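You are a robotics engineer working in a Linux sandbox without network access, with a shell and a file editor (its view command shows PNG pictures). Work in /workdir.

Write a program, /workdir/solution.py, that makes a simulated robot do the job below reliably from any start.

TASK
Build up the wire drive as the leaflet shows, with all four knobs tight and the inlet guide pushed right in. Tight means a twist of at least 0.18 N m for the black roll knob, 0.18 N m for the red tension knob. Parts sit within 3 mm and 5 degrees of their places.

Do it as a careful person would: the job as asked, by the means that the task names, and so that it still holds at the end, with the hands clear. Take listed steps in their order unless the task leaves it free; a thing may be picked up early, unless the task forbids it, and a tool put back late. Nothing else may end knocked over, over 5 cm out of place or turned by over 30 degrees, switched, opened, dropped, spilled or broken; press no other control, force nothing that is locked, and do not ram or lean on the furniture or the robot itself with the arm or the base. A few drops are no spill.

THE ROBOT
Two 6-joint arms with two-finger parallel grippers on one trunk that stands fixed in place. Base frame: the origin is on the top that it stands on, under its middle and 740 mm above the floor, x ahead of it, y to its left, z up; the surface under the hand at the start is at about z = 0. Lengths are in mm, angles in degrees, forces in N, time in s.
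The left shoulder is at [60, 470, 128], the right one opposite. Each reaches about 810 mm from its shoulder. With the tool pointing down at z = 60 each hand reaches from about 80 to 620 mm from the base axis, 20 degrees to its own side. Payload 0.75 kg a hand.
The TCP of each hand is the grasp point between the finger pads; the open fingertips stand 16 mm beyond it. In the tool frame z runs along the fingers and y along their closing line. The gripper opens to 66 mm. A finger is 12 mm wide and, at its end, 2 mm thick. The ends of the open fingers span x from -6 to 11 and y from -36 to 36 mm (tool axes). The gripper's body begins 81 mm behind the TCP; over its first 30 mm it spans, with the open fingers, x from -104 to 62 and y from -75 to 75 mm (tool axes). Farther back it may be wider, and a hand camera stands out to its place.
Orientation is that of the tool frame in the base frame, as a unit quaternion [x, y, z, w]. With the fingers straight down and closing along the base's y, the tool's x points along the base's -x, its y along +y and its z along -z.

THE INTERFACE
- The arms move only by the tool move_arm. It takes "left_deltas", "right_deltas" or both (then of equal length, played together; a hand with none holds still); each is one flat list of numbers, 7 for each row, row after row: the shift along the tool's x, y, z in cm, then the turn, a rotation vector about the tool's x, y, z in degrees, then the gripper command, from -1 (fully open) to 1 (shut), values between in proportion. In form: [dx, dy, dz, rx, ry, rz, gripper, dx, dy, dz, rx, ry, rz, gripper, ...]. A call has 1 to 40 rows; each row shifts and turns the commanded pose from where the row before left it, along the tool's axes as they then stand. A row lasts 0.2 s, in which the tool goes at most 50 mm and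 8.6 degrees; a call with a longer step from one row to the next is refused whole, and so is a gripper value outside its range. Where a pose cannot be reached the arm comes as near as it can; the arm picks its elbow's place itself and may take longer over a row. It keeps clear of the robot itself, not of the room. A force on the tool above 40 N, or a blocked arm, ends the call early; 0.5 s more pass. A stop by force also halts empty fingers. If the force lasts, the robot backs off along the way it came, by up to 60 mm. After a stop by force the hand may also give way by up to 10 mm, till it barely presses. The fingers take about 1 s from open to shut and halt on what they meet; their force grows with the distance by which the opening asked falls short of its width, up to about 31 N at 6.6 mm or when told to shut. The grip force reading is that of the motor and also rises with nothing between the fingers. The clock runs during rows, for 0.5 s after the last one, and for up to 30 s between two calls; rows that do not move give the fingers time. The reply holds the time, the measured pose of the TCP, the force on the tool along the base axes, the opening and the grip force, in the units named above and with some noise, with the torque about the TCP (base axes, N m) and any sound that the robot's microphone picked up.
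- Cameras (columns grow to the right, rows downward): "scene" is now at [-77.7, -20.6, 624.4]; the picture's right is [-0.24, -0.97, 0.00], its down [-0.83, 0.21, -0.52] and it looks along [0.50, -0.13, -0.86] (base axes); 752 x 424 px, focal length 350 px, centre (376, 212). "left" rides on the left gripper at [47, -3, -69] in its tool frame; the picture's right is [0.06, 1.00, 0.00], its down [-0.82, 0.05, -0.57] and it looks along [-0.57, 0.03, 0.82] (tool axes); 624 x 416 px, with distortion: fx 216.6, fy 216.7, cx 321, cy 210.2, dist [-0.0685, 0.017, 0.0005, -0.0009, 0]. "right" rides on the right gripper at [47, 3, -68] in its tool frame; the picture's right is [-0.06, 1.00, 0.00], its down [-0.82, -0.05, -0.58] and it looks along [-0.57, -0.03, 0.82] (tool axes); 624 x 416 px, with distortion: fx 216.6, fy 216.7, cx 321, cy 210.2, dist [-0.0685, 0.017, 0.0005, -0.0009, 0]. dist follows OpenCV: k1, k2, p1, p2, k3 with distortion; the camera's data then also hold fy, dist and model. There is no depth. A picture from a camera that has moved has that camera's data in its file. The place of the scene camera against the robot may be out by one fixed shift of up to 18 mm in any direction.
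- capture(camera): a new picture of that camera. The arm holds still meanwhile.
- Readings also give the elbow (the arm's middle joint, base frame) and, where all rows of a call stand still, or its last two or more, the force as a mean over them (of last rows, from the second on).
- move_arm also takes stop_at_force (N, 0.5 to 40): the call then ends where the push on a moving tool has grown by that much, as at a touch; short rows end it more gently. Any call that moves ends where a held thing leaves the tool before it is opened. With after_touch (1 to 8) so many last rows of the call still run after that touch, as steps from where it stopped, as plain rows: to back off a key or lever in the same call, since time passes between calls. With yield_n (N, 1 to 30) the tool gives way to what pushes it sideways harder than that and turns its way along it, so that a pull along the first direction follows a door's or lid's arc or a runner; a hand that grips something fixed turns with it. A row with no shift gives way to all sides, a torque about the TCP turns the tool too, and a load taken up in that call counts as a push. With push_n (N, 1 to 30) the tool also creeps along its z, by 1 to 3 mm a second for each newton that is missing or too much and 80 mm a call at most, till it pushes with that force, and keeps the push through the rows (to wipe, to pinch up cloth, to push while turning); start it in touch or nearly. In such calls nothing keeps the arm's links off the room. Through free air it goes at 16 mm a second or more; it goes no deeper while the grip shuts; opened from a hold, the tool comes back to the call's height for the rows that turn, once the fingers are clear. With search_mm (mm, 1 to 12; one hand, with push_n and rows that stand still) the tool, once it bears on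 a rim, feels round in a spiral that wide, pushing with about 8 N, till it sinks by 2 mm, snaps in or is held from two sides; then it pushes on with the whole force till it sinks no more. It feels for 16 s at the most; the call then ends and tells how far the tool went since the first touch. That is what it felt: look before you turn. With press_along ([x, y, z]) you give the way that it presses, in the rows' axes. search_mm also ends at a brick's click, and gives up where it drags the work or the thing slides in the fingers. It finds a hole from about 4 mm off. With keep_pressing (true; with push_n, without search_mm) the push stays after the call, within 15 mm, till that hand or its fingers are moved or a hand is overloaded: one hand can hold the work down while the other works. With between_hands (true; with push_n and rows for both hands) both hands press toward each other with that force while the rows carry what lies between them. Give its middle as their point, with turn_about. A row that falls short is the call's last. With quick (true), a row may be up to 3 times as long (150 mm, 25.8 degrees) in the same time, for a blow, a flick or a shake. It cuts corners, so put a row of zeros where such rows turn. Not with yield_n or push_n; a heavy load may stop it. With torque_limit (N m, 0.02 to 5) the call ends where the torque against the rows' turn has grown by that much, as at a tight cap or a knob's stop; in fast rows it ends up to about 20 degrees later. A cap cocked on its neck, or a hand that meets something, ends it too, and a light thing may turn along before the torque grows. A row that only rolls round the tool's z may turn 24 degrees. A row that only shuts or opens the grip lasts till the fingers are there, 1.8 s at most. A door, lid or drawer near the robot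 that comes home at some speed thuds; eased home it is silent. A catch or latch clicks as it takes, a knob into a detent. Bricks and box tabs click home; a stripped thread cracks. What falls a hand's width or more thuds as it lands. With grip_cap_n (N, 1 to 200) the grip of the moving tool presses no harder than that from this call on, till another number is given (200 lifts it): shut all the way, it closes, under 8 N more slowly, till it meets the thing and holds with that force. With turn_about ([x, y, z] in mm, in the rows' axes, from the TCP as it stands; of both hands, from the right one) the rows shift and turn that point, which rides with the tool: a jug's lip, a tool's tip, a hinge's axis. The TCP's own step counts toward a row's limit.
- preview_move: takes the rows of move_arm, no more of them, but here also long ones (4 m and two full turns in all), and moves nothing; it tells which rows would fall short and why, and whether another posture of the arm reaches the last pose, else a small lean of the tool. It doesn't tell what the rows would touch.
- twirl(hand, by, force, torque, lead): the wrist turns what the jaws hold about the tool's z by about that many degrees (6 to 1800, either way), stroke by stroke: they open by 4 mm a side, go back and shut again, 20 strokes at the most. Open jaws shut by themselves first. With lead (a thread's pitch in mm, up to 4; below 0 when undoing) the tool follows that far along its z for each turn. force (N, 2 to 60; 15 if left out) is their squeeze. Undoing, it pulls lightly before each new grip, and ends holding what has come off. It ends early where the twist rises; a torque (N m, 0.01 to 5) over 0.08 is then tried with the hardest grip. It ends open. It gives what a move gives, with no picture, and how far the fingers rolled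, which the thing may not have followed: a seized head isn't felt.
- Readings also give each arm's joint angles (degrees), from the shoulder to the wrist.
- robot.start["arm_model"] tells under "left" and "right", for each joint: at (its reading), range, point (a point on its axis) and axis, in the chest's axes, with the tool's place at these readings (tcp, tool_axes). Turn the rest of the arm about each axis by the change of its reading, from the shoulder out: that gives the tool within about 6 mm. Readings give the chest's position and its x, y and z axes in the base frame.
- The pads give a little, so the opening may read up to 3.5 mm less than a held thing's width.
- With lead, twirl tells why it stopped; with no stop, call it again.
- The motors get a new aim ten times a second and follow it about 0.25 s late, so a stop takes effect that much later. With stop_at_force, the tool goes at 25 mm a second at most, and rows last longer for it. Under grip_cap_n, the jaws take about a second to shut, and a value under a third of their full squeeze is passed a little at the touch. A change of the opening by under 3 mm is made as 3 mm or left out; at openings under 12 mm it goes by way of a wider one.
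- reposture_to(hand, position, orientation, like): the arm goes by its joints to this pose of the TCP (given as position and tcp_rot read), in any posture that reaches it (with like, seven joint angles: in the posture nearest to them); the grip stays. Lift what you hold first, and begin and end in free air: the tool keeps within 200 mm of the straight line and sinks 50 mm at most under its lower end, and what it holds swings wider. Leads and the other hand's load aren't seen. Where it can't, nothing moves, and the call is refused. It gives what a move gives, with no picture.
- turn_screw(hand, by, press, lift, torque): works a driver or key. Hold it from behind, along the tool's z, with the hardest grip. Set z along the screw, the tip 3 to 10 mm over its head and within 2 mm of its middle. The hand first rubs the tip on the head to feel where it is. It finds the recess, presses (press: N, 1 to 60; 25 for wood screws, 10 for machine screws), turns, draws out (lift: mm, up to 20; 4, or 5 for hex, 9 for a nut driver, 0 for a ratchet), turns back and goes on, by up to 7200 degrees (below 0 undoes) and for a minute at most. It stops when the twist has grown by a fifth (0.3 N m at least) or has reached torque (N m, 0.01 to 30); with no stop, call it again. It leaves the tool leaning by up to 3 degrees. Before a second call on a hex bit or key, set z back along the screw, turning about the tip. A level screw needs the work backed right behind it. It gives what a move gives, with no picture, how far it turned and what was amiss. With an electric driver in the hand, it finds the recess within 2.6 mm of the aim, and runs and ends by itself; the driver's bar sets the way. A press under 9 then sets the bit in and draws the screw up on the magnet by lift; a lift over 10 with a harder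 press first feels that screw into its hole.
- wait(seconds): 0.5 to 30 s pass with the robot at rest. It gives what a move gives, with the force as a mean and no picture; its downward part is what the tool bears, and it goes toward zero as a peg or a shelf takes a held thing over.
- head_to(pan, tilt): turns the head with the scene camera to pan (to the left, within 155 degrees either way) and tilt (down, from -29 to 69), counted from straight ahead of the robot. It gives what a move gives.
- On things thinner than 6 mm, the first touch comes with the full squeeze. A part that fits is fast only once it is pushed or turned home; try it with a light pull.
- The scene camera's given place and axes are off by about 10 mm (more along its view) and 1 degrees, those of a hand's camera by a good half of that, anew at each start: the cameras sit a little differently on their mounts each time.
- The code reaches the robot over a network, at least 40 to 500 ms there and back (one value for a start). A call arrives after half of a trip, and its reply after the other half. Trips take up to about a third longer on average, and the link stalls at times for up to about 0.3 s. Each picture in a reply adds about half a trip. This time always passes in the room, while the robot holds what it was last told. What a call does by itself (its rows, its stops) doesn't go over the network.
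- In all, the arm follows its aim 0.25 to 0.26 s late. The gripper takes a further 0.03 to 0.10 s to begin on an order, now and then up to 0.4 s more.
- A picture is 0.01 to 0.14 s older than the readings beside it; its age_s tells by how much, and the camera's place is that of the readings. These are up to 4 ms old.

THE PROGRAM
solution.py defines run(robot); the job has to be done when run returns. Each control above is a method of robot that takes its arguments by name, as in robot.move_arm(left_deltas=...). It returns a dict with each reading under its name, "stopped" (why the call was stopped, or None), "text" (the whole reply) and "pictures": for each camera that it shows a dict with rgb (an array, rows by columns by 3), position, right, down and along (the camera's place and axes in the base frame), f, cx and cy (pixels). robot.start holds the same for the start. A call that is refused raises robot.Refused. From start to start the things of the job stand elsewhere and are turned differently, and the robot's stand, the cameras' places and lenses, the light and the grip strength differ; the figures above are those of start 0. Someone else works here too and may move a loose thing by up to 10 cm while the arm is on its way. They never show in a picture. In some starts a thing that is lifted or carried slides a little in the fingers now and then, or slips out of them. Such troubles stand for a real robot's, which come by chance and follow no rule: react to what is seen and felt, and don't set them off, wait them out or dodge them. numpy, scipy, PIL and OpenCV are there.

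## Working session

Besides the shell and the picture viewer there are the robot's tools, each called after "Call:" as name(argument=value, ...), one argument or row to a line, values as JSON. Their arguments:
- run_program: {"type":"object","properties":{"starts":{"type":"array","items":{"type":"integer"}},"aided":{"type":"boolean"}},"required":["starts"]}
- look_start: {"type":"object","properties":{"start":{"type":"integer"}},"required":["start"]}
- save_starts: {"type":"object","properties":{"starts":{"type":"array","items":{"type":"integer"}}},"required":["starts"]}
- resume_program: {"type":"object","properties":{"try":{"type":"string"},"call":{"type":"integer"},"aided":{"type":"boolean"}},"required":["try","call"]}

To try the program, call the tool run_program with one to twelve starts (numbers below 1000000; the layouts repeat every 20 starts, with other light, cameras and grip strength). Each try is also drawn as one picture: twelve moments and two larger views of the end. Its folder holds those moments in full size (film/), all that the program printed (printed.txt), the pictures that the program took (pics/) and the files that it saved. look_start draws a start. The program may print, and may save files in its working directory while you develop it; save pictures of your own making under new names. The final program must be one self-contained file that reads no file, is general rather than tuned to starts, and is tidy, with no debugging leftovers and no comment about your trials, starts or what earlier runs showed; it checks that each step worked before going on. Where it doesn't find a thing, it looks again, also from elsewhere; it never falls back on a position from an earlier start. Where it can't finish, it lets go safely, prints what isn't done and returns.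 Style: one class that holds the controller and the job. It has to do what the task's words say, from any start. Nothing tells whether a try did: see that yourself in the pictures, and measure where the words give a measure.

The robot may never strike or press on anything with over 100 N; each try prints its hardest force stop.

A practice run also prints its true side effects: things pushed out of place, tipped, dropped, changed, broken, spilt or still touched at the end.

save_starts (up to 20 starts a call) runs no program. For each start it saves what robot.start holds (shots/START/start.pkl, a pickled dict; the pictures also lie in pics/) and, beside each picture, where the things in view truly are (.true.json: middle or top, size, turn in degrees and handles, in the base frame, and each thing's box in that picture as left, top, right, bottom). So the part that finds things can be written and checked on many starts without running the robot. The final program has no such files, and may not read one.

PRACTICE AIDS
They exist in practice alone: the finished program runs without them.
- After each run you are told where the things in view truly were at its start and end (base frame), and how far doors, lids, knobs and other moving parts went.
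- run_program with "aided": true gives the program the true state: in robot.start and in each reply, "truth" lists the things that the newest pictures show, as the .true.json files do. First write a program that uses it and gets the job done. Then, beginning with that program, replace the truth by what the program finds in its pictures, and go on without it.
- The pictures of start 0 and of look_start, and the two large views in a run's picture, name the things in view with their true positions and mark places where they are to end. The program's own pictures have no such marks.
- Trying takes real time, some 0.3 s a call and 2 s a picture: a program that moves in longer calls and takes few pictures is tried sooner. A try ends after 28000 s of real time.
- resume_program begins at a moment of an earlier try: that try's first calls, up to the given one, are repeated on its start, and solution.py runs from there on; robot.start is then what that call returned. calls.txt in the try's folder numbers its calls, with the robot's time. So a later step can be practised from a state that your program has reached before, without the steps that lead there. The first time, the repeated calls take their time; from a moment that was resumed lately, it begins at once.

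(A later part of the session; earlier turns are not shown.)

```bash
sed -n 1540,1900p /workdir/solution.py
```

```text
            if tool is not None:
                return self.set_down(hand, tool)
        raise RuntimeError('there is no place to set the part down')

    def empty_hands(self):
        """Leaves both hands empty and clear of the things."""
        for hand in SIDE:
            if self.holds(hand) and not self.held[hand]['on_seat']:
                self.put_aside(hand)
            elif self.held[hand] is not None:
                self.let_go(hand)

    def lump_plans(self, lump):
        """Plans that take a lump, given by its points in the drive's frame, across a narrow place near its middle."""
        plans, obstacles = [], self.obstacles()
        for heading, along in product(range(0, 180, 15), (0, -10, 10, -20, 20)):
            pose = shift(*lump.mean(0)[:2], lump[:, 2].min() - 2) @ turn('z', heading) @ shift(along)
            points = apply(inv(pose), lump)
            strip = points[abs(points[:, 0]) < 10]
            if len(strip) < 0.25 * len(lump) or np.ptp(strip[:, 1]) > 50:
                continue
            width = np.ptp(strip[:, 1])
            pose = self.drive() @ pose @ shift(y=strip[:, 1].max() - width / 2)
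            for hand, depth in product(SIDE, (8, 3)):
                for grip in grips(0, 0, max(2.5, strip[:, 2].mean() - depth), [0], width + 2)[:3]:
                    takes = self.stances(hand, dict(grip, spin=180), pose, LIFT, obstacles)
                    takes = [(cost, tool) for cost, tool in takes if self.room([tool], width - 6, obstacles)[0] > 0]
                    if takes:
                        cost = takes[0][0] + grip['cost'] + abs(along) / 6 + width / 4 - depth / 3
                        plans.append(dict(hand=hand, grip=dict(grip, spin=15), takes=takes, puts=takes, cost=cost))
        return plans

    def clear_drive(self, kind):
        """Looks the drive over for a part that has fallen onto it, and sets it on the table; returns whether it did."""
        hand, views = 'left' if self.state[1] > 0 else 'right', []
        self.park(OTHER[hand])
        self.set_jaws(hand, 66)
        for view in self.tour(hand):
            drive = self.see_drive(hand, view, [])
            views.append(dict(view, pose=inv(drive) @ view['pose']))
        lump = find_stray(views, kind, DRIVE + self.fitted)
        plan = self.first_allowed(self.lump_plans(lump)) if len(lump) > 40 else None
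        if plan is None:
            return False
        hand, tool = plan['hand'], plan['take']
        self.tried.append(tool)
        self.travel(hand, shift(*LIFT) @ tool)
        self.set_jaws(hand, 66)
        tool = inv(self.drive()) @ tool
        self.grasp(hand, LUMP, plan['grip'], self.see_drive(hand, self.look(hand), []) @ tool)
        self.rise(hand)
        self.put_aside(hand)
        return True

    # ------------------------------------------------------------ fitting

    def aim(self, hand, step):
        """Looks at the held part and the drive; returns the part's seat, turned as the part is held."""
        view, part = self.look(hand), self.held[hand]
        self.check_grip(hand, view)
        drive = self.see_drive(hand, view, placed(SHAPES[part['kind']], self.tool(hand) @ part['grip']))
        seat = drive @ step['seat']
        angle, period = yaw_of(inv(seat) @ self.tool(hand) @ part['grip']), PERIOD[part['kind']]
        return seat @ turn('z', angle - (wrap(angle, period) if period else 0))

    def lead(self, hand, step, seat, gap, pace=6, **options):
        """Brings the held part to that distance from its seat."""
        self.move(hand, shift(*self.outward(step) * gap) @ seat @ inv(self.held[hand]['grip']), pace, **options)

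    def offset(self, hand, step, seat):
        """How far the held part still is from its seat, and how far its leading end lies to the side."""
        end = [0, -28.8, 8] if step['kind'] == 'inlet guide' else [0, 0, 0]
        miss = apply(self.tool(hand) @ self.held[hand]['grip'], end) - apply(seat, end)
        return miss @ self.outward(step), np.linalg.norm(np.cross(miss, self.outward(step)))

    def line_up(self, hand, step, seat):
        """Brings the part to the mouth of its seat, always from one side, so that friction plays no tricks."""
        for attempt in range(8):
            if attempt:
                self.lead(hand, step, seat, step['depth'] + 9)
            for gap in step['depth'] + np.array([5, 1.5]):
                if self.offset(hand, step, seat)[0] > gap + 0.8:
                    self.lead(hand, step, seat, gap)
            gap, aside = self.offset(hand, step, seat)
            if gap > step['depth'] + 8 and self.outward(step) @ self.now[hand + '_wrist_force'] > 10:
                self.back_out(hand, step, 15)
                raise RuntimeError('something is in the way of the seat')
            if aside < 0.8 + 0.1 * attempt:
                break

    def back_out(self, hand, step, distance):
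        """Takes the push off the held part and draws it straight back."""
        self.relax(hand)
        for share in (1, 0.7, 0.4):
            goal = shift(*self.outward(step) * distance * share) @ self.tool(hand)
            if self.solve(hand, goal, 1) is not None:
                return self.move(hand, goal, 6)

    def hover(self, plan, step):
        """Brings the hand to where it has the seat before it, well clear of the drive."""
        tool = shift(*self.outward(step) * (step['depth'] + 8)) @ plan['put']
        self.travel(plan['hand'], self.raised(plan['hand'], tool, tool[2, 3] + 12))

    def stand_over(self, plan, step, higher=0):
        """Brings the empty hand over the seat and what may stand on it, and opens it wide."""
        height = plan['put'][2, 3] + LIFT[2] + plan.get('gap', step['depth']) * step['out'][2] + higher
        self.travel(plan['hand'], self.raised(plan['hand'], plan['put'], height))
        self.set_jaws(plan['hand'], plan['grip']['width'] + 26)

    def inspect(self, plan, step):
        """Looks for the step's part on its seat, from several places if need be; returns whether it is there."""
        self.park(OTHER[plan['hand']])
        for higher in (0, 25):
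            self.stand_over(plan, step, higher)
            if self.see_seated(plan, step):
                return True
        self.set_jaws(plan['hand'], 66)
        return any(self.visit(plan['hand'], (self.drive() @ step['seat'])[:3, 3], heading, 60, 170)
                   and self.see_seated(plan, step) for heading in (0, 60, 120))

    def is_cocked(self, hand, step, seat):
        """Looks at the held part after a push; returns whether it has caught by an edge and swung in the fingers."""
        seen = self.see_held(hand, self.look(hand))
        if step['kind'] in ('gear', 'inlet guide') or self.offset(hand, step, seat)[0] < 2.5:
            return False  # A long bore keeps its part straight.
        return not seen or tilt_of(inv(seat) @ self.tool(hand) @ self.held[hand]['grip']) > 16

    def start_thread(self, hand):
        """Gives a knob its first turn; returns whether it then holds against a light pull."""
        self.press(hand, -UP, 3, self.rolling(hand, np.linspace(self.roll(hand), STROKE[1], 16)[1:]))
        before = self.tool(hand)
        self.press(hand, UP, 5, hold=6)
        return self.holds(hand) and (self.tool(hand) - before)[2, 3] < 3

    def enter(self, plan, step):
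        """Starts the held part on its seat."""
        hand = plan['hand']
        self.tried.append(plan['put'])
        for attempt in range(5):
            self.hover(plan, step)
            self.lead(hand, step, self.aim(hand, step), step['depth'] + 8)
            seat = plan['seat'] = self.aim(hand, step)
            self.line_up(hand, step, seat)
            if step['out'] is LEFT:
                self.lead(hand, step, seat, step['depth'] - 7, 2, stop_at_force=15)
            if 'knob' in step['kind'] and attempt == 0:
                self.press(hand, -UP, 4, hold=6)
            else:
                self.press(hand, -self.outward(step), 8, search_mm=3 if attempt < 2 else 6)
            cocked = self.is_cocked(hand, step, seat)
            gap = self.offset(hand, step, seat)[0]
            if self.start_thread(hand) if 'knob' in step['kind'] else gap < 0.62 * step['depth'] and not cocked:
                self.held[hand]['on_seat'], plan['gap'] = True, gap
                return
            self.back_out(hand, step, max(0, step['depth'] + 10 - self.offset(hand, step, seat)[0]))
        raise RuntimeError('the part does not go onto its seat')

    def at_seat(self, plan, step, gap):
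        """The tool's pose in which the plan's grip has the part that far out of its seat, as it was last seen."""
        correction = (plan['seat'] - plan['put'] @ plan['grip']['pose'])[:3, 3]
        return shift(*correction + gap * self.outward(step)) @ plan['put']

    def regrip(self, plan, step):
        """Takes hold of a part that stands on its seat."""
        hand = plan['hand']
        self.see_seated(plan, step)
        self.grasp(hand, step['kind'], plan['grip'], self.at_seat(plan, step, plan['gap']))
        self.held[hand]['on_seat'] = True
        plan['seat'] = self.at_seat(plan, step, 0) @ plan['grip']['pose']

    def feel_for(self, plan, step):
        """Shuts the fingers where a part would be that stands on its seat; returns whether they meet it."""
        plan.setdefault('gap', step['depth'] / 2)
        self.stand_over(plan, step)
        try:
            self.regrip(plan, step)
        except RuntimeError:
            self.empty_hands()
        return self.holds(plan['hand'])

    def check_home(self, plan, step, within):
        """Makes sure that the part stands that near its seat after the hand has left it."""
        if not (self.inspect(plan, step) or self.feel_for(plan, step)) or plan['gap'] > within:
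            raise RuntimeError('the part is not found to be home')
        self.empty_hands()

    def work_home(self, plan, step):
        """Pushes a started part down onto its seat; a round one is turned to and fro meanwhile."""
        hand = plan['hand']
        if not self.holds(hand):
            self.regrip(plan, step)
        seat = plan['seat']
        turns = np.array([4, 8, 12, 8, 4, 0, -4, -8, -12, -8, -4, 0]) * (not PERIOD[step['kind']])
        for force in (5, 8, 10):
            gap = self.offset(hand, step, seat)[0]
            if gap < 1.5:
                break
            if gap > 3 and tilt_of(inv(seat) @ self.tool(hand) @ self.held[hand]['grip']) > 2:
                self.relax(hand)
                self.lead(hand, step, seat, gap, 2, stop_at_force=20)
            grip = self.held[hand]['grip']
            path = [self.solve(hand, self.tool(hand) @ grip @ turn('z', angle) @ inv(grip), 0) for angle in turns]
            self.press(hand, -self.outward(step), force, [q for q in path if q is not None])
            if self.is_cocked(hand, step, seat) or self.offset(hand, step, seat)[0] > 0.8 * step['depth']:
                self.back_out(hand, step, step['depth'] + 10 - self.offset(hand, step, seat)[0])
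                self.held[hand]['on_seat'] = False
                del plan['gap']
                raise RuntimeError('the part is cocked on its seat')
        plan['gap'] = max(0, self.offset(hand, step, seat)[0])
        self.let_go(hand)
        self.check_home(plan, step, 2.8)

    def push_home(self, plan, step):
        """Pushes the started inlet guide in; the last push is with shut fingers, which cannot draw it back."""
        hand, inward = plan['hand'], -self.outward(step)
        if not self.holds(hand):
            self.regrip(plan, step)
        self.press(hand, inward, 14, hold=12)
        self.see_held(hand, self.look(hand))
        plan['gap'] = max(0, self.offset(hand, step, plan['seat'])[0])
        self.let_go(hand)
        behind = self.at_seat(plan, step, plan['gap'] + 25)
        self.move(hand, self.above(hand, behind, 30), 10)
        self.set_jaws(hand, 0)
        if self.move(hand, behind, 6, stop_at_force=15):
            self.settle(hand, behind, 1.5, 2)
            self.press(hand, inward, 14, hold=12)
            self.back_out(hand, step, 8)
        self.rise(hand)
        self.check_home(plan, step, 2)

    def tighten(self, hand):
        """Turns a knob on in small steps, till it is amply tight or the fingers slip; returns the highest twist."""
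        start, peak = self.tool(hand), 0.0
        for _ in range(14):
            self.roll_to(hand, self.roll(hand) + 4, 2, hold=2)
            felt = -np.dot(self.now[hand + '_moment'], self.tool(hand)[:3, 2])
            slipping = apart(start, self.tool(hand)) > 1.3 or TIGHT + TWIST_DOUBT < peak > felt + 0.03
            peak = max(peak, felt)
            if peak > TIGHT + 1.6 * TWIST_DOUBT or slipping or self.roll(hand) > STROKE[1]:
                break
        return peak

    def screw_home(self, plan, step):
        """Turns a started knob down, stroke by stroke, till it is tight."""
        hand = plan['hand']
        self.relax(hand)
        for _ in range(14):
            self.set_jaws(hand, plan['grip']['width'] + 11, hold=1)
            self.held[hand] = None
            if not self.roll_to(hand, STROKE[0]):
                raise RuntimeError('the open fingers met something')
            self.regrip(plan, step)
            start = self.tool(hand)
            free = self.roll_to(hand, STROKE[1], 23 if plan['gap'] > 2.2 else 14, torque_limit=0.12)
            plan['gap'] = max(0, plan['gap'] - THREAD_PITCH * (self.roll(hand) - STROKE[0]) / 360)
            if not free:
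                if self.holds(hand) and plan['gap'] < 2.5 and self.tighten(hand) > TIGHT + TWIST_DOUBT:
                    return self.let_go(hand)
                self.relax(hand)
            if not self.holds(hand) or np.hypot(*(self.tool(hand) - start)[:2, 3]) > 3:
                raise RuntimeError('the fingers slipped on the knob')
        raise RuntimeError('the knob does not get tight')

    # ------------------------------------------------------------ the job

    def fetch(self, step):
        """Gets the step's part into a hand that can fit it; returns the plan, or None if there is none."""
        surveys = 0
        for _ in range(18):
            if self.missing():
                self.survey()
            if step['kind'] in self.missing() & self.troubled and self.clear_drive(step['kind']):
                continue
            plan = self.choose(step)
            if plan is None:
                if surveys == 3:
                    break
                self.troubled.add(step['kind'])
                self.survey(thorough=surveys == 1)
                surveys += 1
                continue
            if not self.take(plan):
                continue
            if plan.get('staging'):
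                self.set_down(plan['hand'], plan['put'])
                continue
            if 'knob' in step['kind']:
                roll = SIDE[plan['hand']] * self.reach(plan['hand'], plan['put'], -5)[5]
                plan['put'] = plan['put'] @ turn('z', STROKE[0] - roll)
            return plan
        return None

    def is_started(self, plan, step):
        """After a setback: whether a part has got onto the step's seat. If so, the hand is brought to it."""
        if 'gap' not in plan:
            if self.missing():
                self.survey()
            if step['kind'] not in self.missing():
                return False
        if not self.inspect(plan, step):
            return 'seat' in plan and self.feel_for(plan, step)
        self.stand_over(plan, step)
        return True

    def install(self, step):
        """Fits the step's part and sees that it is home, trying anew after each setback."""
        plan, self.tried = None, []
        finish = {'black knob': self.screw_home, 'red knob': self.screw_home,
                  'inlet guide': self.push_home}.get(step['kind'], self.work_home)
        for _ in range(10):
            try:
                self.empty_hands()
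                if plan is None or not self.is_started(plan, step):
                    plan = None  # The old plan is void, also if fetching fails.
                    plan = self.fetch(step)
                    if plan is None:
                        break
                    self.enter(plan, step)
                return finish(plan, step)
            except (RuntimeError, self.robot.Refused) as setback:
                print('%s: %s' % (step['kind'], setback))
                self.troubled.add(step['kind'])
        raise RuntimeError('the %s could not be fitted' % step['kind'])

    def build(self):
        """Does the whole job; whatever stops it, the hands let go and withdraw."""
        try:
            self.begin()
            self.carry_on()
        except Exception as trouble:
            print('Stopped: %s.' % trouble)
        self.withdraw()

    def carry_on(self):
        """Takes the leaflet's remaining steps in their order."""
        while self.steps:
            step = self.steps[0]
            self.install(step)
            self.fitted += placed(SHAPES[step['kind']], step['seat'])
            self.steps.pop(0)

    def withdraw(self):
        """Lets go of what is held, takes the hands away and tells how the job stands."""
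        for action in (self.empty_hands, lambda: self.park('left'), lambda: self.park('right')):
            try:
                action()
            except (RuntimeError, self.robot.Refused) as setback:
                print('While withdrawing: %s.' % setback)
        left = ', '.join(step['kind'] for step in self.steps)
        print('Not fitted: %s.' % left if left else 'The drive is built.')


def run(robot):
    WireDriveBuilder(robot).build()
```

Call:
run_program(
  starts=[236,237,238,239,240,241,242,243,244,245,246,247],
)

```text
start 236: the program ran to its end; ended at 1421 s after 744 calls; force stops 0; side effects: none; picture: runs/042_start236/film.png
truly, at the start (base frame, mm): centre guide middle [284.0, 217.0, 17.0], turned -90.0 degrees; inlet guide middle [223.0, 288.0, 8.0], turned 80.0 degrees; drive gear middle [312.0, 327.0, 12.0], turned 74.0 degrees; blue feed roll middle [229.0, 41.0, 7.0], turned -174.0 degrees; pressure arm middle [204.0, -50.0, 14.0], turned -90.0 degrees; drive gear middle [378.0, 157.0, 12.0], turned -35.0 degrees; blue feed roll middle [99.0, 20.0, 7.0], turned -108.0 degrees; pressure arm middle [544.0, -350.0, 14.0], turned 142.0 degrees; black roll knob middle [399.0, -181.0, 10.0], turned -45.0 degrees; red tension knob middle [248.0, -180.0, 14.0], turned -145.0 degrees; black roll knob middle [406.0, -305.0, 10.0], turned -84.0 degrees; red tension knob middle [147.0, -219.0, 14.0], turned -66.0 degrees; wire drive leaflet middle [597.0, -52.0, 133.0], turned -99.0 degrees
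truly, at the end (base frame, mm): centre guide middle [340.0, 0.0, 67.0], turned 90.0 degrees; inlet guide middle [340.0, 93.0, 69.0], turned -161.0 degrees; drive gear middle [320.0, 40.0, 64.0], turned -13.0 degrees; blue feed roll middle [320.0, 40.0, 69.0], turned 84.0 degrees; pressure arm middle [369.0, 40.0, 64.0], turned -90.0 degrees; drive gear middle [320.0, -40.0, 64.0], turned -132.0 degrees; blue feed roll middle [320.0, -40.0, 69.0], turned -51.0 degrees; pressure arm middle [369.0, -39.0, 64.0], turned -90.0 degrees; black roll knob middle [320.0, -40.0, 85.0], turned 152.0 degrees; red tension knob middle [384.0, 63.0, 86.0], turned -172.0 degrees; black roll knob middle [319.0, 40.0, 85.0], turned -6.0 degrees; red tension knob middle [384.0, -63.0, 86.0], turned 121.0 degrees
The drive is built.

start 237: the program ran to its end; ended at 1290 s after 708 calls; force stops 0; side effects: none; picture: runs/042_start237/film.png
truly, at the start (base frame, mm): centre guide middle [186.0, 73.0, 17.0], turned 177.0 degrees; inlet guide middle [326.0, 93.0, 8.0], turned 91.0 degrees; drive gear middle [92.0, -77.0, 12.0], turned -27.0 degrees; blue feed roll middle [152.0, -159.0, 7.0], turned 18.0 degrees; pressure arm middle [479.0, -30.0, 14.0], turned -163.0 degrees; drive gear middle [147.0, 210.0, 12.0], turned -149.0 degrees; blue feed roll middle [414.0, 212.0, 7.0], turned 132.0 degrees; pressure arm middle [403.0, -389.0, 14.0], turned 110.0 degrees; black roll knob middle [366.0, -266.0, 10.0], turned 62.0 degrees; red tension knob middle [204.0, -277.0, 14.0], turned 89.0 degrees; black roll knob middle [223.0, -341.0, 10.0], turned -84.0 degrees; red tension knob middle [156.0, -297.0, 14.0], turned -37.0 degrees; wire drive leaflet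 middle [655.0, -60.0, 133.0], turned -91.0 degrees
truly, at the end (base frame, mm): centre guide middle [340.0, -100.0, 67.0], turned 90.0 degrees; inlet guide middle [340.0, -7.0, 69.0], turned -14.0 degrees; drive gear middle [320.0, -140.0, 64.0], turned -95.0 degrees; blue feed roll middle [320.0, -59.0, 69.0], turned 50.0 degrees; pressure arm middle [369.0, -139.0, 64.0], turned -91.0 degrees; drive gear middle [320.0, -60.0, 64.0], turned -44.0 degrees; blue feed roll middle [320.0, -140.0, 69.0], turned 148.0 degrees; pressure arm middle [369.0, -60.0, 64.0], turned -90.0 degrees; black roll knob middle [319.0, -60.0, 85.0], turned 151.0 degrees; red tension knob middle [384.0, -37.0, 86.0], turned -78.0 degrees; black roll knob middle [319.0, -140.0, 85.0], turned 47.0 degrees; red tension knob middle [384.0, -163.0, 86.0], turned 101.0 degrees
The drive is built.

start 238: the program ran to its end; ended at 1369 s after 745 calls; force stops 0; side effects: none; picture: runs/042_start238/film.png
truly, at the start (base frame, mm): centre guide middle [272.0, 76.0, 17.0], turned -56.0 degrees; inlet guide middle [163.0, 99.0, 8.0], turned 69.0 degrees; drive gear middle [88.0, 164.0, 12.0], turned -71.0 degrees; blue feed roll middle [503.0, -63.0, 7.0], turned 178.0 degrees; pressure arm middle [440.0, -293.0, 14.0], turned -8.0 degrees; drive gear middle [160.0, 30.0, 12.0], turned -178.0 degrees; blue feed roll middle [390.0, 127.0, 7.0], turned -93.0 degrees; pressure arm middle [260.0, -467.0, 14.0], turned -171.0 degrees; black roll knob middle [254.0, -228.0, 10.0], turned -74.0 degrees; red tension knob middle [183.0, -213.0, 14.0], turned 87.0 degrees; black roll knob middle [455.0, -382.0, 10.0], turned -89.0 degrees; red tension knob middle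 [281.0, -353.0, 14.0], turned -9.0 degrees; wire drive leaflet middle [665.0, -156.0, 133.0], turned -90.0 degrees
truly, at the end (base frame, mm): centre guide middle [340.0, -100.0, 67.0], turned 90.0 degrees; inlet guide middle [340.0, -7.0, 69.0], turned -15.0 degrees; drive gear middle [320.0, -140.0, 64.0], turned 75.0 degrees; blue feed roll middle [320.0, -140.0, 69.0], turned -171.0 degrees; pressure arm middle [369.0, -60.0, 64.0], turned -90.0 degrees; drive gear middle [319.0, -60.0, 64.0], turned 104.0 degrees; blue feed roll middle [320.0, -60.0, 69.0], turned -156.0 degrees; pressure arm middle [369.0, -140.0, 64.0], turned -90.0 degrees; black roll knob middle [319.0, -60.0, 85.0], turned 124.0 degrees; red tension knob middle [384.0, -37.0, 86.0], turned -78.0 degrees; black roll knob middle [320.0, -140.0, 85.0], turned 108.0 degrees; red tension knob middle [384.0, -163.0, 86.0], turned 175.0 degrees
feed roll: the part is not in the fingers
The drive is built.

start 239: the program ran to its end; ended at 1487 s after 718 calls; force stops 0; side effects: none; picture: runs/042_start239/film.png
truly, at the start (base frame, mm): centre guide middle [186.0, 1.0, 17.0], turned -22.0 degrees; inlet guide middle [99.0, 30.0, 8.0], turned 60.0 degrees; drive gear middle [418.0, -35.0, 12.0], turned 105.0 degrees; blue feed roll middle [134.0, -78.0, 7.0], turned -114.0 degrees; pressure arm middle [423.0, -447.0, 14.0], turned -137.0 degrees; drive gear middle [258.0, 159.0, 12.0], turned -22.0 degrees; blue feed roll middle [366.0, 52.0, 7.0], turned -63.0 degrees; pressure arm middle [49.0, -236.0, 14.0], turned 173.0 degrees; black roll knob middle [263.0, -293.0, 10.0], turned -32.0 degrees; red tension knob middle [125.0, -159.0, 14.0],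 turned -41.0 degrees; black roll knob middle [177.0, -243.0, 10.0], turned -72.0 degrees; red tension knob middle [258.0, -420.0, 14.0], turned 16.0 degrees; wire drive leaflet middle [603.0, -151.0, 133.0], turned -89.0 degrees
truly, at the end (base frame, mm): centre guide middle [290.0, -100.0, 67.0], turned -91.0 degrees; inlet guide middle [290.0, -7.0, 69.0], turned -73.0 degrees; drive gear middle [270.0, -140.0, 64.0], turned 133.0 degrees; blue feed roll middle [270.0, -139.0, 69.0], turned -177.0 degrees; pressure arm middle [319.0, -60.0, 64.0], turned -90.0 degrees; drive gear middle [269.0, -60.0, 64.0], turned -92.0 degrees; blue feed roll middle [270.0, -60.0, 69.0], turned 12.0 degrees; pressure arm middle [319.0, -139.0, 64.0], turned -91.0 degrees; black roll knob middle [270.0, -140.0, 85.0], turned 165.0 degrees; red tension knob middle [334.0, -163.0, 86.0], turned 131.0 degrees; black roll knob middle [269.0, -60.0, 85.0], turned 128.0 degrees; red tension knob middle [334.0, -37.0, 86.0], turned -150.0 degrees; wire drive leaflet middle [603.0, -151.0, 133.0], turned -89.0 degrees
The drive is built.

start 240: the program ran to its end; ended at 1384 s after 675 calls; force stops 0; side effects: none; picture: runs/042_start240/film.png
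truly, at the start (base frame, mm): centre guide middle [194.0, 51.0, 17.0], turned -174.0 degrees; inlet guide middle [227.0, 163.0, 8.0], turned 127.0 degrees; drive gear middle [296.0, 121.0, 12.0], turned 83.0 degrees; blue feed roll middle [435.0, -188.0, 7.0], turned 120.0 degrees; pressure arm middle [340.0, -267.0, 14.0], turned 73.0 degrees; drive gear middle [402.0, 235.0, 12.0], turned -21.0 degrees; blue feed roll middle [448.0, -11.0, 7.0], turned 177.0 degrees; pressure arm middle [431.0, -351.0, 14.0], turned -103.0 degrees; black roll knob middle [175.0, -125.0, 10.0], turned -13.0 degrees; red tension knob middle [257.0, -284.0, 14.0], turned -173.0 degrees; black roll knob middle [332.0, -354.0, 10.0], turned -91.0 degrees; red tension knob middle [136.0, -279.0, 14.0], turned -172.0 degrees; wire drive leaflet middle [603.0, -126.0, 133.0], turned -89.0 degrees
truly, at the end (base frame, mm): centre guide middle [290.0, -100.0, 67.0], turned -90.0 degrees; inlet guide middle [290.0, -7.0, 69.0], turned -165.0 degrees; drive gear middle [269.0, -140.0, 64.0], turned 88.0 degrees; blue feed roll middle [269.0, -140.0, 69.0], turned -150.0 degrees; pressure arm middle [319.0, -140.0, 64.0], turned -90.0 degrees; drive gear middle [270.0, -60.0, 64.0], turned -93.0 degrees; blue feed roll middle [270.0, -59.0, 69.0], turned -127.0 degrees; pressure arm middle [319.0, -59.0, 64.0], turned -91.0 degrees; black roll knob middle [270.0, -60.0, 85.0], turned -168.0 degrees; red tension knob middle [334.0, -37.0, 86.0], turned 31.0 degrees; black roll knob middle [270.0, -140.0, 85.0], turned 110.0 degrees; red tension knob middle [334.0, -163.0, 86.0], turned 24.0 degrees; wire drive leaflet middle [603.0, -126.0, 133.0], turned -89.0 degrees
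The drive is built.

start 241: the program ran to its end; ended at 1354 s after 725 calls; force stops 0; side effects: none; picture: runs/042_start241/film.png
truly, at the start (base frame, mm): centre guide middle [122.0, 147.0, 17.0], turned 84.0 degrees; inlet guide middle [271.0, 155.0, 8.0], turned 75.0 degrees; drive gear middle [430.0, 232.0, 12.0], turned 82.0 degrees; blue feed roll middle [438.0, -135.0, 7.0], turned 7.0 degrees; pressure arm middle [573.0, -322.0, 14.0], turned -5.0 degrees; drive gear middle [442.0, 347.0, 12.0], turned 94.0 degrees; blue feed roll middle [357.0, 276.0, 7.0], turned 7.0 degrees; pressure arm middle [145.0, -169.0, 14.0], turned -109.0 degrees; black roll knob middle [241.0, -92.0, 10.0], turned -90.0 degrees; red tension knob middle [284.0, -243.0, 14.0], turned -93.0 degrees; black roll knob middle [356.0, -183.0, 10.0], turned -116.0 degrees; red tension knob middle [382.0, -237.0, 14.0], turned -147.0 degrees; wire drive leaflet middle [604.0, 3.0, 133.0], turned -88.0 degrees
truly, at the end (base frame, mm): centre guide middle [340.0, 1.0, 67.0], turned -89.0 degrees; inlet guide middle [340.0, 93.0, 69.0], turned -96.0 degrees; drive gear middle [320.0, 40.0, 64.0], turned -16.0 degrees; blue feed roll middle [320.0, -39.0, 69.0], turned 34.0 degrees; pressure arm middle [369.0, -39.0, 64.0], turned -91.0 degrees; drive gear middle [320.0, -40.0, 64.0], turned 11.0 degrees; blue feed roll middle [320.0, 40.0, 69.0], turned -71.0 degrees; pressure arm middle [369.0, 40.0, 64.0], turned -90.0 degrees; black roll knob middle [319.0, 40.0, 85.0], turned -7.0 degrees; red tension knob middle [384.0, -63.0, 86.0], turned 86.0 degrees; black roll knob middle [320.0, -40.0, 85.0], turned 85.0 degrees; red tension knob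 middle [384.0, 63.0, 86.0], turned -176.0 degrees
The drive is built.

start 242: the program ran to its end; ended at 1631 s after 809 calls; force stops 0; side effects: none; picture: runs/042_start242/film.png
truly, at the start (base frame, mm): centre guide middle [213.0, -22.0, 17.0], turned 108.0 degrees; inlet guide middle [214.0, 82.0, 8.0], turned 124.0 degrees; drive gear middle [330.0, 205.0, 12.0], turned -8.0 degrees; blue feed roll middle [431.0, 134.0, 7.0], turned 83.0 degrees; pressure arm middle [223.0, -149.0, 14.0], turned -85.0 degrees; drive gear middle [446.0, 24.0, 12.0], turned -158.0 degrees; blue feed roll middle [155.0, -30.0, 7.0], turned -169.0 degrees; pressure arm middle [431.0, -336.0, 14.0], turned -4.0 degrees; black roll knob middle [341.0, -294.0, 10.0], turned -112.0 degrees; red tension knob middle [336.0, -229.0, 14.0], turned -55.0 degrees; black roll knob middle [295.0, -360.0, 10.0], turned -68.0 degrees; red tension knob middle [171.0, -287.0, 14.0], turned -62.0 degrees; wire drive leaflet middle [625.0, -95.0, 133.0], turned -96.0 degrees
truly, at the end (base frame, mm): centre guide middle [340.0, -100.0, 67.0], turned 92.0 degrees; inlet guide middle [340.0, -7.0, 69.0], turned -73.0 degrees; drive gear middle [320.0, -60.0, 64.0], turned -72.0 degrees; blue feed roll middle [320.0, -140.0, 69.0], turned 115.0 degrees; pressure arm middle [369.0, -140.0, 64.0], turned -90.0 degrees; drive gear middle [320.0, -140.0, 64.0], turned 178.0 degrees; blue feed roll middle [320.0, -60.0, 69.0], turned 165.0 degrees; pressure arm middle [369.0, -60.0, 64.0], turned -89.0 degrees; black roll knob middle [319.0, -60.0, 85.0], turned 87.0 degrees; red tension knob middle [384.0, -163.0, 86.0], turned 36.0 degrees; black roll knob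 middle [319.0, -140.0, 85.0], turned 121.0 degrees; red tension knob middle [384.0, -37.0, 86.0], turned 130.0 degrees
red knob: the fingers slipped on the knob
The drive is built.

start 243: the program ran to its end; ended at 1343 s after 695 calls; force stops 0; side effects: none; picture: runs/042_start243/film.png
truly, at the start (base frame, mm): centre guide middle [183.0, 113.0, 17.0], turned -159.0 degrees; inlet guide middle [103.0, 204.0, 8.0], turned 72.0 degrees; drive gear middle [402.0, 74.0, 12.0], turned -111.0 degrees; blue feed roll middle [146.0, -31.0, 7.0], turned 65.0 degrees; pressure arm middle [407.0, -269.0, 14.0], turned -45.0 degrees; drive gear middle [319.0, 311.0, 12.0], turned 41.0 degrees; blue feed roll middle [261.0, 194.0, 7.0], turned 164.0 degrees; pressure arm middle [429.0, -145.0, 14.0], turned 147.0 degrees; black roll knob middle [318.0, -194.0, 10.0], turned 70.0 degrees; red tension knob middle [199.0, -236.0, 14.0], turned 60.0 degrees; black roll knob middle [279.0, -261.0, 10.0], turned 41.0 degrees; red tension knob middle [182.0, -297.0, 14.0], turned -66.0 degrees; wire drive leaflet middle [602.0, 2.0, 133.0], turned -88.0 degrees
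truly, at the end (base frame, mm): centre guide middle [290.0, -50.0, 67.0], turned -90.0 degrees; inlet guide middle [290.0, 43.0, 69.0], turned -149.0 degrees; drive gear middle [270.0, -90.0, 64.0], turned -88.0 degrees; blue feed roll middle [270.0, -89.0, 69.0], turned -161.0 degrees; pressure arm middle [318.0, -10.0, 64.0], turned -90.0 degrees; drive gear middle [270.0, -10.0, 64.0], turned -44.0 degrees; blue feed roll middle [270.0, -9.0, 69.0], turned 59.0 degrees; pressure arm middle [319.0, -90.0, 64.0], turned -91.0 degrees; black roll knob middle [270.0, -90.0, 85.0], turned 154.0 degrees; red tension knob middle [334.0, 13.0, 86.0], turned -100.0 degrees; black roll knob middle [270.0, -10.0, 85.0], turned -115.0 degrees; red tension knob middle [334.0, -113.0, 86.0], turned 127.0 degrees
The drive is built.

start 244: the program ran to its end; ended at 1462 s after 724 calls; force stops 0; side effects: none; picture: runs/042_start244/film.png
truly, at the start (base frame, mm): centre guide middle [101.0, 48.0, 17.0], turned -3.0 degrees; inlet guide middle [220.0, 134.0, 8.0], turned 86.0 degrees; drive gear middle [219.0, -42.0, 12.0], turned 134.0 degrees; blue feed roll middle [369.0, 114.0, 7.0], turned 60.0 degrees; pressure arm middle [180.0, -260.0, 14.0], turned 48.0 degrees; drive gear middle [446.0, -4.0, 12.0], turned 180.0 degrees; blue feed roll middle [484.0, 213.0, 7.0], turned -111.0 degrees; pressure arm middle [400.0, -428.0, 14.0], turned 66.0 degrees; black roll knob middle [368.0, -275.0, 10.0], turned 72.0 degrees; red tension knob middle [255.0, -130.0, 14.0], turned 18.0 degrees; black roll knob middle [269.0, -227.0, 10.0], turned 74.0 degrees; red tension knob middle [228.0, -370.0, 14.0], turned -63.0 degrees; wire drive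 leaflet middle [636.0, -154.0, 133.0], turned -97.0 degrees
truly, at the end (base frame, mm): centre guide middle [340.0, -100.0, 67.0], turned 90.0 degrees; inlet guide middle [340.0, -7.0, 69.0], turned -36.0 degrees; drive gear middle [320.0, -60.0, 64.0], turned -139.0 degrees; blue feed roll middle [319.0, -59.0, 69.0], turned -3.0 degrees; pressure arm middle [369.0, -140.0, 64.0], turned -90.0 degrees; drive gear middle [320.0, -140.0, 64.0], turned 149.0 degrees; blue feed roll middle [319.0, -139.0, 69.0], turned -65.0 degrees; pressure arm middle [369.0, -60.0, 64.0], turned -89.0 degrees; black roll knob middle [320.0, -140.0, 85.0], turned -109.0 degrees; red tension knob middle [384.0, -37.0, 86.0], turned -150.0 degrees; black roll knob middle [319.0, -60.0, 85.0], turned -134.0 degrees; red tension knob middle [384.0, -163.0, 86.0], turned 149.0 degrees
black knob: the fingers slipped on the knob
The drive is built.

start 245: the program ran to its end; ended at 1392 s after 803 calls; force stops 0; side effects: none; picture: runs/042_start245/film.png
truly, at the start (base frame, mm): centre guide middle [167.0, 142.0, 17.0], turned 17.0 degrees; inlet guide middle [333.0, 146.0, 8.0], turned 112.0 degrees; drive gear middle [352.0, 336.0, 12.0], turned -158.0 degrees; blue feed roll middle [484.0, 63.0, 7.0], turned 157.0 degrees; pressure arm middle [200.0, -278.0, 14.0], turned 179.0 degrees; drive gear middle [218.0, -50.0, 12.0], turned 2.0 degrees; blue feed roll middle [152.0, 253.0, 7.0], turned 88.0 degrees; pressure arm middle [497.0, -388.0, 14.0], turned 115.0 degrees; black roll knob middle [380.0, -140.0, 10.0], turned 49.0 degrees; red tension knob middle [255.0, -105.0, 14.0], turned 1.0 degrees; black roll knob middle [350.0,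 -274.0, 10.0], turned 64.0 degrees; red tension knob middle [282.0, -195.0, 14.0], turned -40.0 degrees; wire drive leaflet middle [644.0, -41.0, 133.0], turned -96.0 degrees
truly, at the end (base frame, mm): centre guide middle [340.0, 0.0, 67.0], turned -91.0 degrees; inlet guide middle [340.0, 93.0, 69.0], turned -32.0 degrees; drive gear middle [320.0, -40.0, 64.0], turned 106.0 degrees; blue feed roll middle [320.0, 40.0, 69.0], turned 159.0 degrees; pressure arm middle [369.0, -39.0, 64.0], turned -90.0 degrees; drive gear middle [320.0, 40.0, 64.0], turned -75.0 degrees; blue feed roll middle [320.0, -40.0, 69.0], turned 168.0 degrees; pressure arm middle [369.0, 40.0, 64.0], turned -90.0 degrees; black roll knob middle [320.0, -40.0, 85.0], turned 141.0 degrees; red tension knob middle [384.0, 63.0, 86.0], turned -61.0 degrees; black roll knob middle [319.0, 40.0, 85.0], turned 145.0 degrees; red tension knob middle [384.0, -63.0, 86.0], turned 144.0 degrees
pressure arm: a pose is out of reach of the right arm
The drive is built.

start 246: the program ran to its end; ended at 1640 s after 782 calls; force stops 0; side effects: none; picture: runs/042_start246/film.png
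truly, at the start (base frame, mm): centre guide middle [85.0, 68.0, 17.0], turned 70.0 degrees; inlet guide middle [98.0, 214.0, 8.0], turned 60.0 degrees; drive gear middle [231.0, 155.0, 12.0], turned -24.0 degrees; blue feed roll middle [364.0, -186.0, 7.0], turned 9.0 degrees; pressure arm middle [212.0, -401.0, 14.0], turned -112.0 degrees; drive gear middle [21.0, 114.0, 12.0], turned -134.0 degrees; blue feed roll middle [334.0, 59.0, 7.0], turned 36.0 degrees; pressure arm middle [438.0, -444.0, 14.0], turned 76.0 degrees; black roll knob middle [246.0, -210.0, 10.0], turned 171.0 degrees; red tension knob middle [75.0, -139.0, 14.0], turned -48.0 degrees; black roll knob middle [277.0, -270.0, 10.0], turned -167.0 degrees; red tension knob middle [152.0, -198.0, 14.0], turned -81.0 degrees; wire drive leaflet middle [536.0, -43.0, 133.0], turned -91.0 degrees
truly, at the end (base frame, mm): centre guide middle [240.0, -50.0, 67.0], turned -92.0 degrees; inlet guide middle [240.0, 43.0, 69.0], turned -5.0 degrees; drive gear middle [220.0, -10.0, 64.0], turned -102.0 degrees; blue feed roll middle [220.0, -90.0, 69.0], turned 55.0 degrees; pressure arm middle [269.0, -90.0, 64.0], turned -90.0 degrees; drive gear middle [220.0, -90.0, 64.0], turned -62.0 degrees; blue feed roll middle [219.0, -10.0, 69.0], turned 113.0 degrees; pressure arm middle [268.0, -9.0, 64.0], turned -90.0 degrees; black roll knob middle [220.0, -10.0, 85.0], turned -70.0 degrees; red tension knob middle [284.0, -113.0, 86.0], turned 42.0 degrees; black roll knob middle [220.0, -90.0, 85.0], turned 40.0 degrees; red tension knob middle [284.0, 13.0, 86.0], turned 126.0 degrees
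red knob: the fingers slipped on the knob
red knob: the fingers slipped on the knob
The drive is built.

start 247: the program ran to its end; ended at 1449 s after 748 calls; force stops 0; side effects: none; picture: runs/042_start247/film.png
truly, at the start (base frame, mm): centre guide middle [313.0, 93.0, 17.0], turned 127.0 degrees; inlet guide middle [318.0, 159.0, 8.0], turned 68.0 degrees; drive gear middle [455.0, 58.0, 12.0], turned -74.0 degrees; blue feed roll middle [180.0, -63.0, 7.0], turned -103.0 degrees; pressure arm middle [512.0, -400.0, 14.0], turned -73.0 degrees; drive gear middle [414.0, 183.0, 12.0], turned 40.0 degrees; blue feed roll middle [149.0, 124.0, 7.0], turned 99.0 degrees; pressure arm middle [494.0, -37.0, 14.0], turned -90.0 degrees; black roll knob middle [466.0, -244.0, 10.0], turned -65.0 degrees; red tension knob middle [185.0, -140.0, 14.0], turned 110.0 degrees; black roll knob middle [342.0, -272.0, 10.0], turned 98.0 degrees; red tension knob middle [166.0, -358.0, 14.0], turned 81.0 degrees; wire drive leaflet middle [659.0, -16.0, 133.0], turned -90.0 degrees
truly, at the end (base frame, mm): centre guide middle [340.0, -100.0, 67.0], turned -90.0 degrees; inlet guide middle [340.0, -7.0, 69.0], turned -49.0 degrees; drive gear middle [320.0, -140.0, 64.0], turned -51.0 degrees; blue feed roll middle [320.0, -60.0, 69.0], turned -71.0 degrees; pressure arm middle [369.0, -60.0, 64.0], turned -89.0 degrees; drive gear middle [319.0, -60.0, 64.0], turned -17.0 degrees; blue feed roll middle [319.0, -140.0, 69.0], turned 53.0 degrees; pressure arm middle [369.0, -140.0, 64.0], turned -90.0 degrees; black roll knob middle [319.0, -60.0, 85.0], turned 135.0 degrees; red tension knob middle [384.0, -37.0, 86.0], turned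 -60.0 degrees; black roll knob middle [319.0, -140.0, 85.0], turned -126.0 degrees; red tension knob middle [384.0, -163.0, 86.0], turned -127.0 degrees
black knob: the fingers did not get hold of the part
The drive is built.
```

View /workdir/runs/042_start246/film.png

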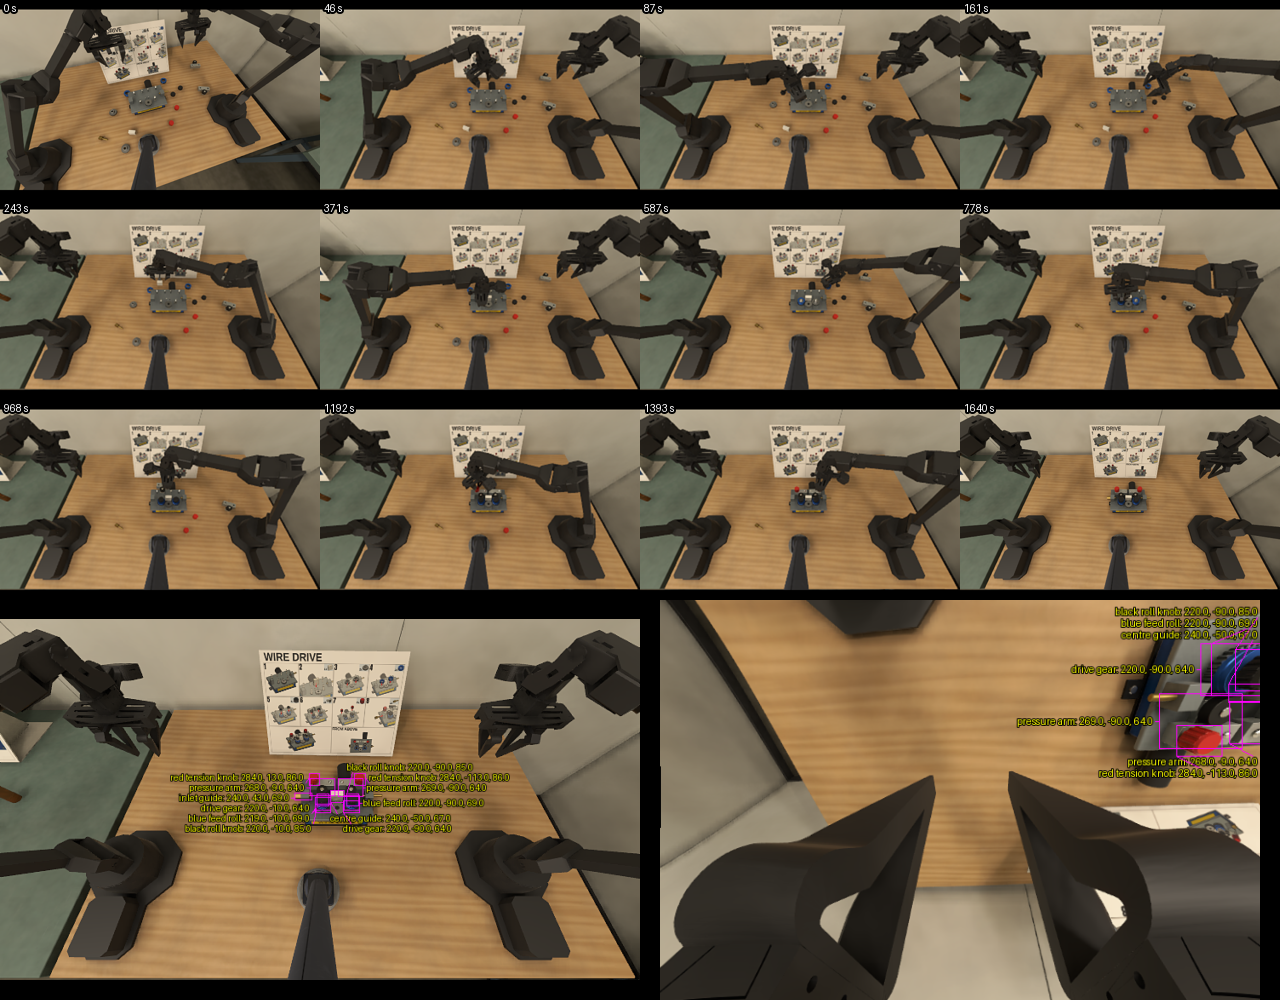

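```bash
cd /workdir/runs/042_start238; ls; ls pics | head -5; ls pics | wc -l; head -c 1500 calls.txt; echo; grep -n -i -E "thud|crack|sound" calls.txt | head; cat /workdir/src/sb.sh; cmp /workdir/solution.py /workdir/src/final.py && echo same
```

```text
calls.txt
film
film.png
pics
printed.txt
solution.py
000_left.json
000_left.png
000_right.json
000_right.png
000_scene.json
252
1 3.8 s move_arm
2 7.5 s move_arm
3 8.8 s head_to
4 9.0 s capture
5 11.2 s move_arm
6 11.4 s capture
7 13.3 s move_arm
8 13.4 s capture
9 13.8 s preview_move
10 19.9 s move_arm
11 20.0 s capture
12 20.6 s preview_move
13 24.9 s move_arm
14 25.0 s capture
15 25.5 s preview_move
16 28.9 s move_arm
17 29.1 s capture
18 29.5 s preview_move
19 35.4 s move_arm
20 35.5 s capture
21 36.0 s preview_move
22 41.6 s move_arm
23 41.8 s capture
24 42.2 s preview_move
25 47.1 s move_arm
26 47.2 s capture
27 47.6 s preview_move
28 52.7 s move_arm
29 52.8 s capture
30 53.2 s preview_move
31 58.9 s move_arm
32 60.6 s move_arm
33 60.7 s capture
34 62.6 s move_arm
35 62.8 s capture
36 63.1 s preview_move
37 67.6 s move_arm
38 67.8 s capture
39 68.4 s preview_move
40 71.8 s move_arm
41 72.0 s capture
42 72.4 s preview_move
43 77.7 s move_arm
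44 77.9 s capture
45 78.3 s preview_move
46 81.2 s move_arm
47 81.3 s capture
48 81.7 s preview_move
49 85.8 s move_arm
50 86.0 s capture
51 86.3 s preview_move
52 89.6 s move_arm
53 89.7 s capture
54 90.2 s preview_move
55 98.8 s move_arm
56 103.1 s move_arm
57 103.2 s capture
58 103.7 s preview_move
59 107.1 s move_arm
60 107.3 s capture
61 107.7 s preview_move
62 116.4 s move_arm
63 116.5 s capture
64 116.9 s preview_move
65 121.8 s move_arm
66 121.9 s capture
67 126.0 s preview_move
68 126.1 s preview_move
69 127.2 s move_arm
70 127.4 s preview_move
71 136.0 s move_arm
72 139.3 s move_arm
73 139.5 s capture
74 141.8 s move_arm
75 143.0 s move_arm
76 144.1
#!/bin/bash
cd /workdir/runs; for r in $1_*; do e=$(grep -E "^(The drive is built|Not fitted|KeyError|Traceback)" $r/printed.txt | cut -c1-50); echo "$r $e :: $(grep -B1 SETBACK $r/printed.txt | grep -v -E 'SETBACK|^--' | sed 's/stopped in row.*left the tool.*/DROP/; s/the part //' | cut -c1-56 | uniq -c | tr -s ' ' | tr '\n' ';') drops $(grep -c '^    \[c.*left the tool' $r/printed.txt) tw $(awk '/twist/{if($3>p)p=$3} /== STEP/{if(p)printf "%s ",p; p=0}' $r/printed.txt)"; done
same
```

```bash
cd /workdir/runs; for r in 042_start238 042_start247 042_start245; do echo $r; cat $r/printed.txt; awk '{print $4}' $r/calls.txt | sort | uniq -c | tr '\n' ' '; echo; done; ls 042_start238/pics | grep png | tr '\n' ' '; cat /workdir/src/sh.py
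```

```text
042_start238
feed roll: the part is not in the fingers
The drive is built.
    123 capture       1 head_to     513 move_arm      87 preview_move      21 reposture_to 
042_start247
black knob: the fingers did not get hold of the part
The drive is built.
    128 capture       1 head_to     500 move_arm      97 preview_move      22 reposture_to 
042_start245
pressure arm: a pose is out of reach of the right arm
The drive is built.
    145 capture       1 head_to     519 move_arm     114 preview_move      24 reposture_to 
000_left.png 000_right.png 000_scene.png 005_scene.png 007_left.png 009_left.png 013_left.png 017_left.png 020_left.png 024_left.png 028_left.png 032_left.png 036_left.png 041_right.png 043_right.png 047_right.png 050_right.png 054_right.png 057_right.png 061_right.png 064_right.png 069_right.png 073_right.png 077_right.png 080_scene.png 088_right.png 100_right.png 105_right.png 107_right.png 112_right.png 120_right.png 128_right.png 136_right.png 139_right.png 141_right.png 152_right.png 157_right.png 164_right.png 175_left.png 189_left.png 196_left.png 205_right.png 215_right.png 220_right.png 222_right.png 236_right.png 243_right.png 249_right.png 257_right.png 263_scene.png 269_left.png 277_left.png 280_left.png 282_left.png 288_left.png 295_left.png 303_right.png 313_right.png 316_right.png 318_right.png 322_right.png 329_right.png 335_right.png 347_right.png 351_right.png 353_right.png 359_right.png 366_right.png 373_right.png 384_right.png 391_right.png 399_right.png 406_right.png 426_right.png 433_right.png 437_right.png 439_right.png 444_right.png 450_right.png 456_right.png 466_right.png 471_right.png 480_right.png 490_right.png 511_right.png 520_right.png 523_right.png 525_right.png 540_right.png 547_right.png 553_right.png 564_right.png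 567_right.png 569_right.png 579_right.png 583_right.png 590_right.png 596_right.png 605_right.png 610_right.png 612_right.png 618_right.png 624_right.png 631_right.png 638_right.png 644_right.png 654_right.png 661_right.png 683_right.png 692_right.png 696_right.png 698_right.png 705_right.png 712_right.png 717_right.png 722_right.png 727_right.png 736_right.png 743_right.png 760_left.png 769_left.png 772_left.png 774_left.png 780_left.png 782_left.png 796_left.png from du import *
a=sys.argv; c='-c' in a; a=[x for x in a if x!='-c']; n=[int(x) for x in a[2:]]
show(a[1],n,cols=min(len(n),4 if c else 3),w=480 if c else 624,crop=(180,130,440,390) if c else None)
```

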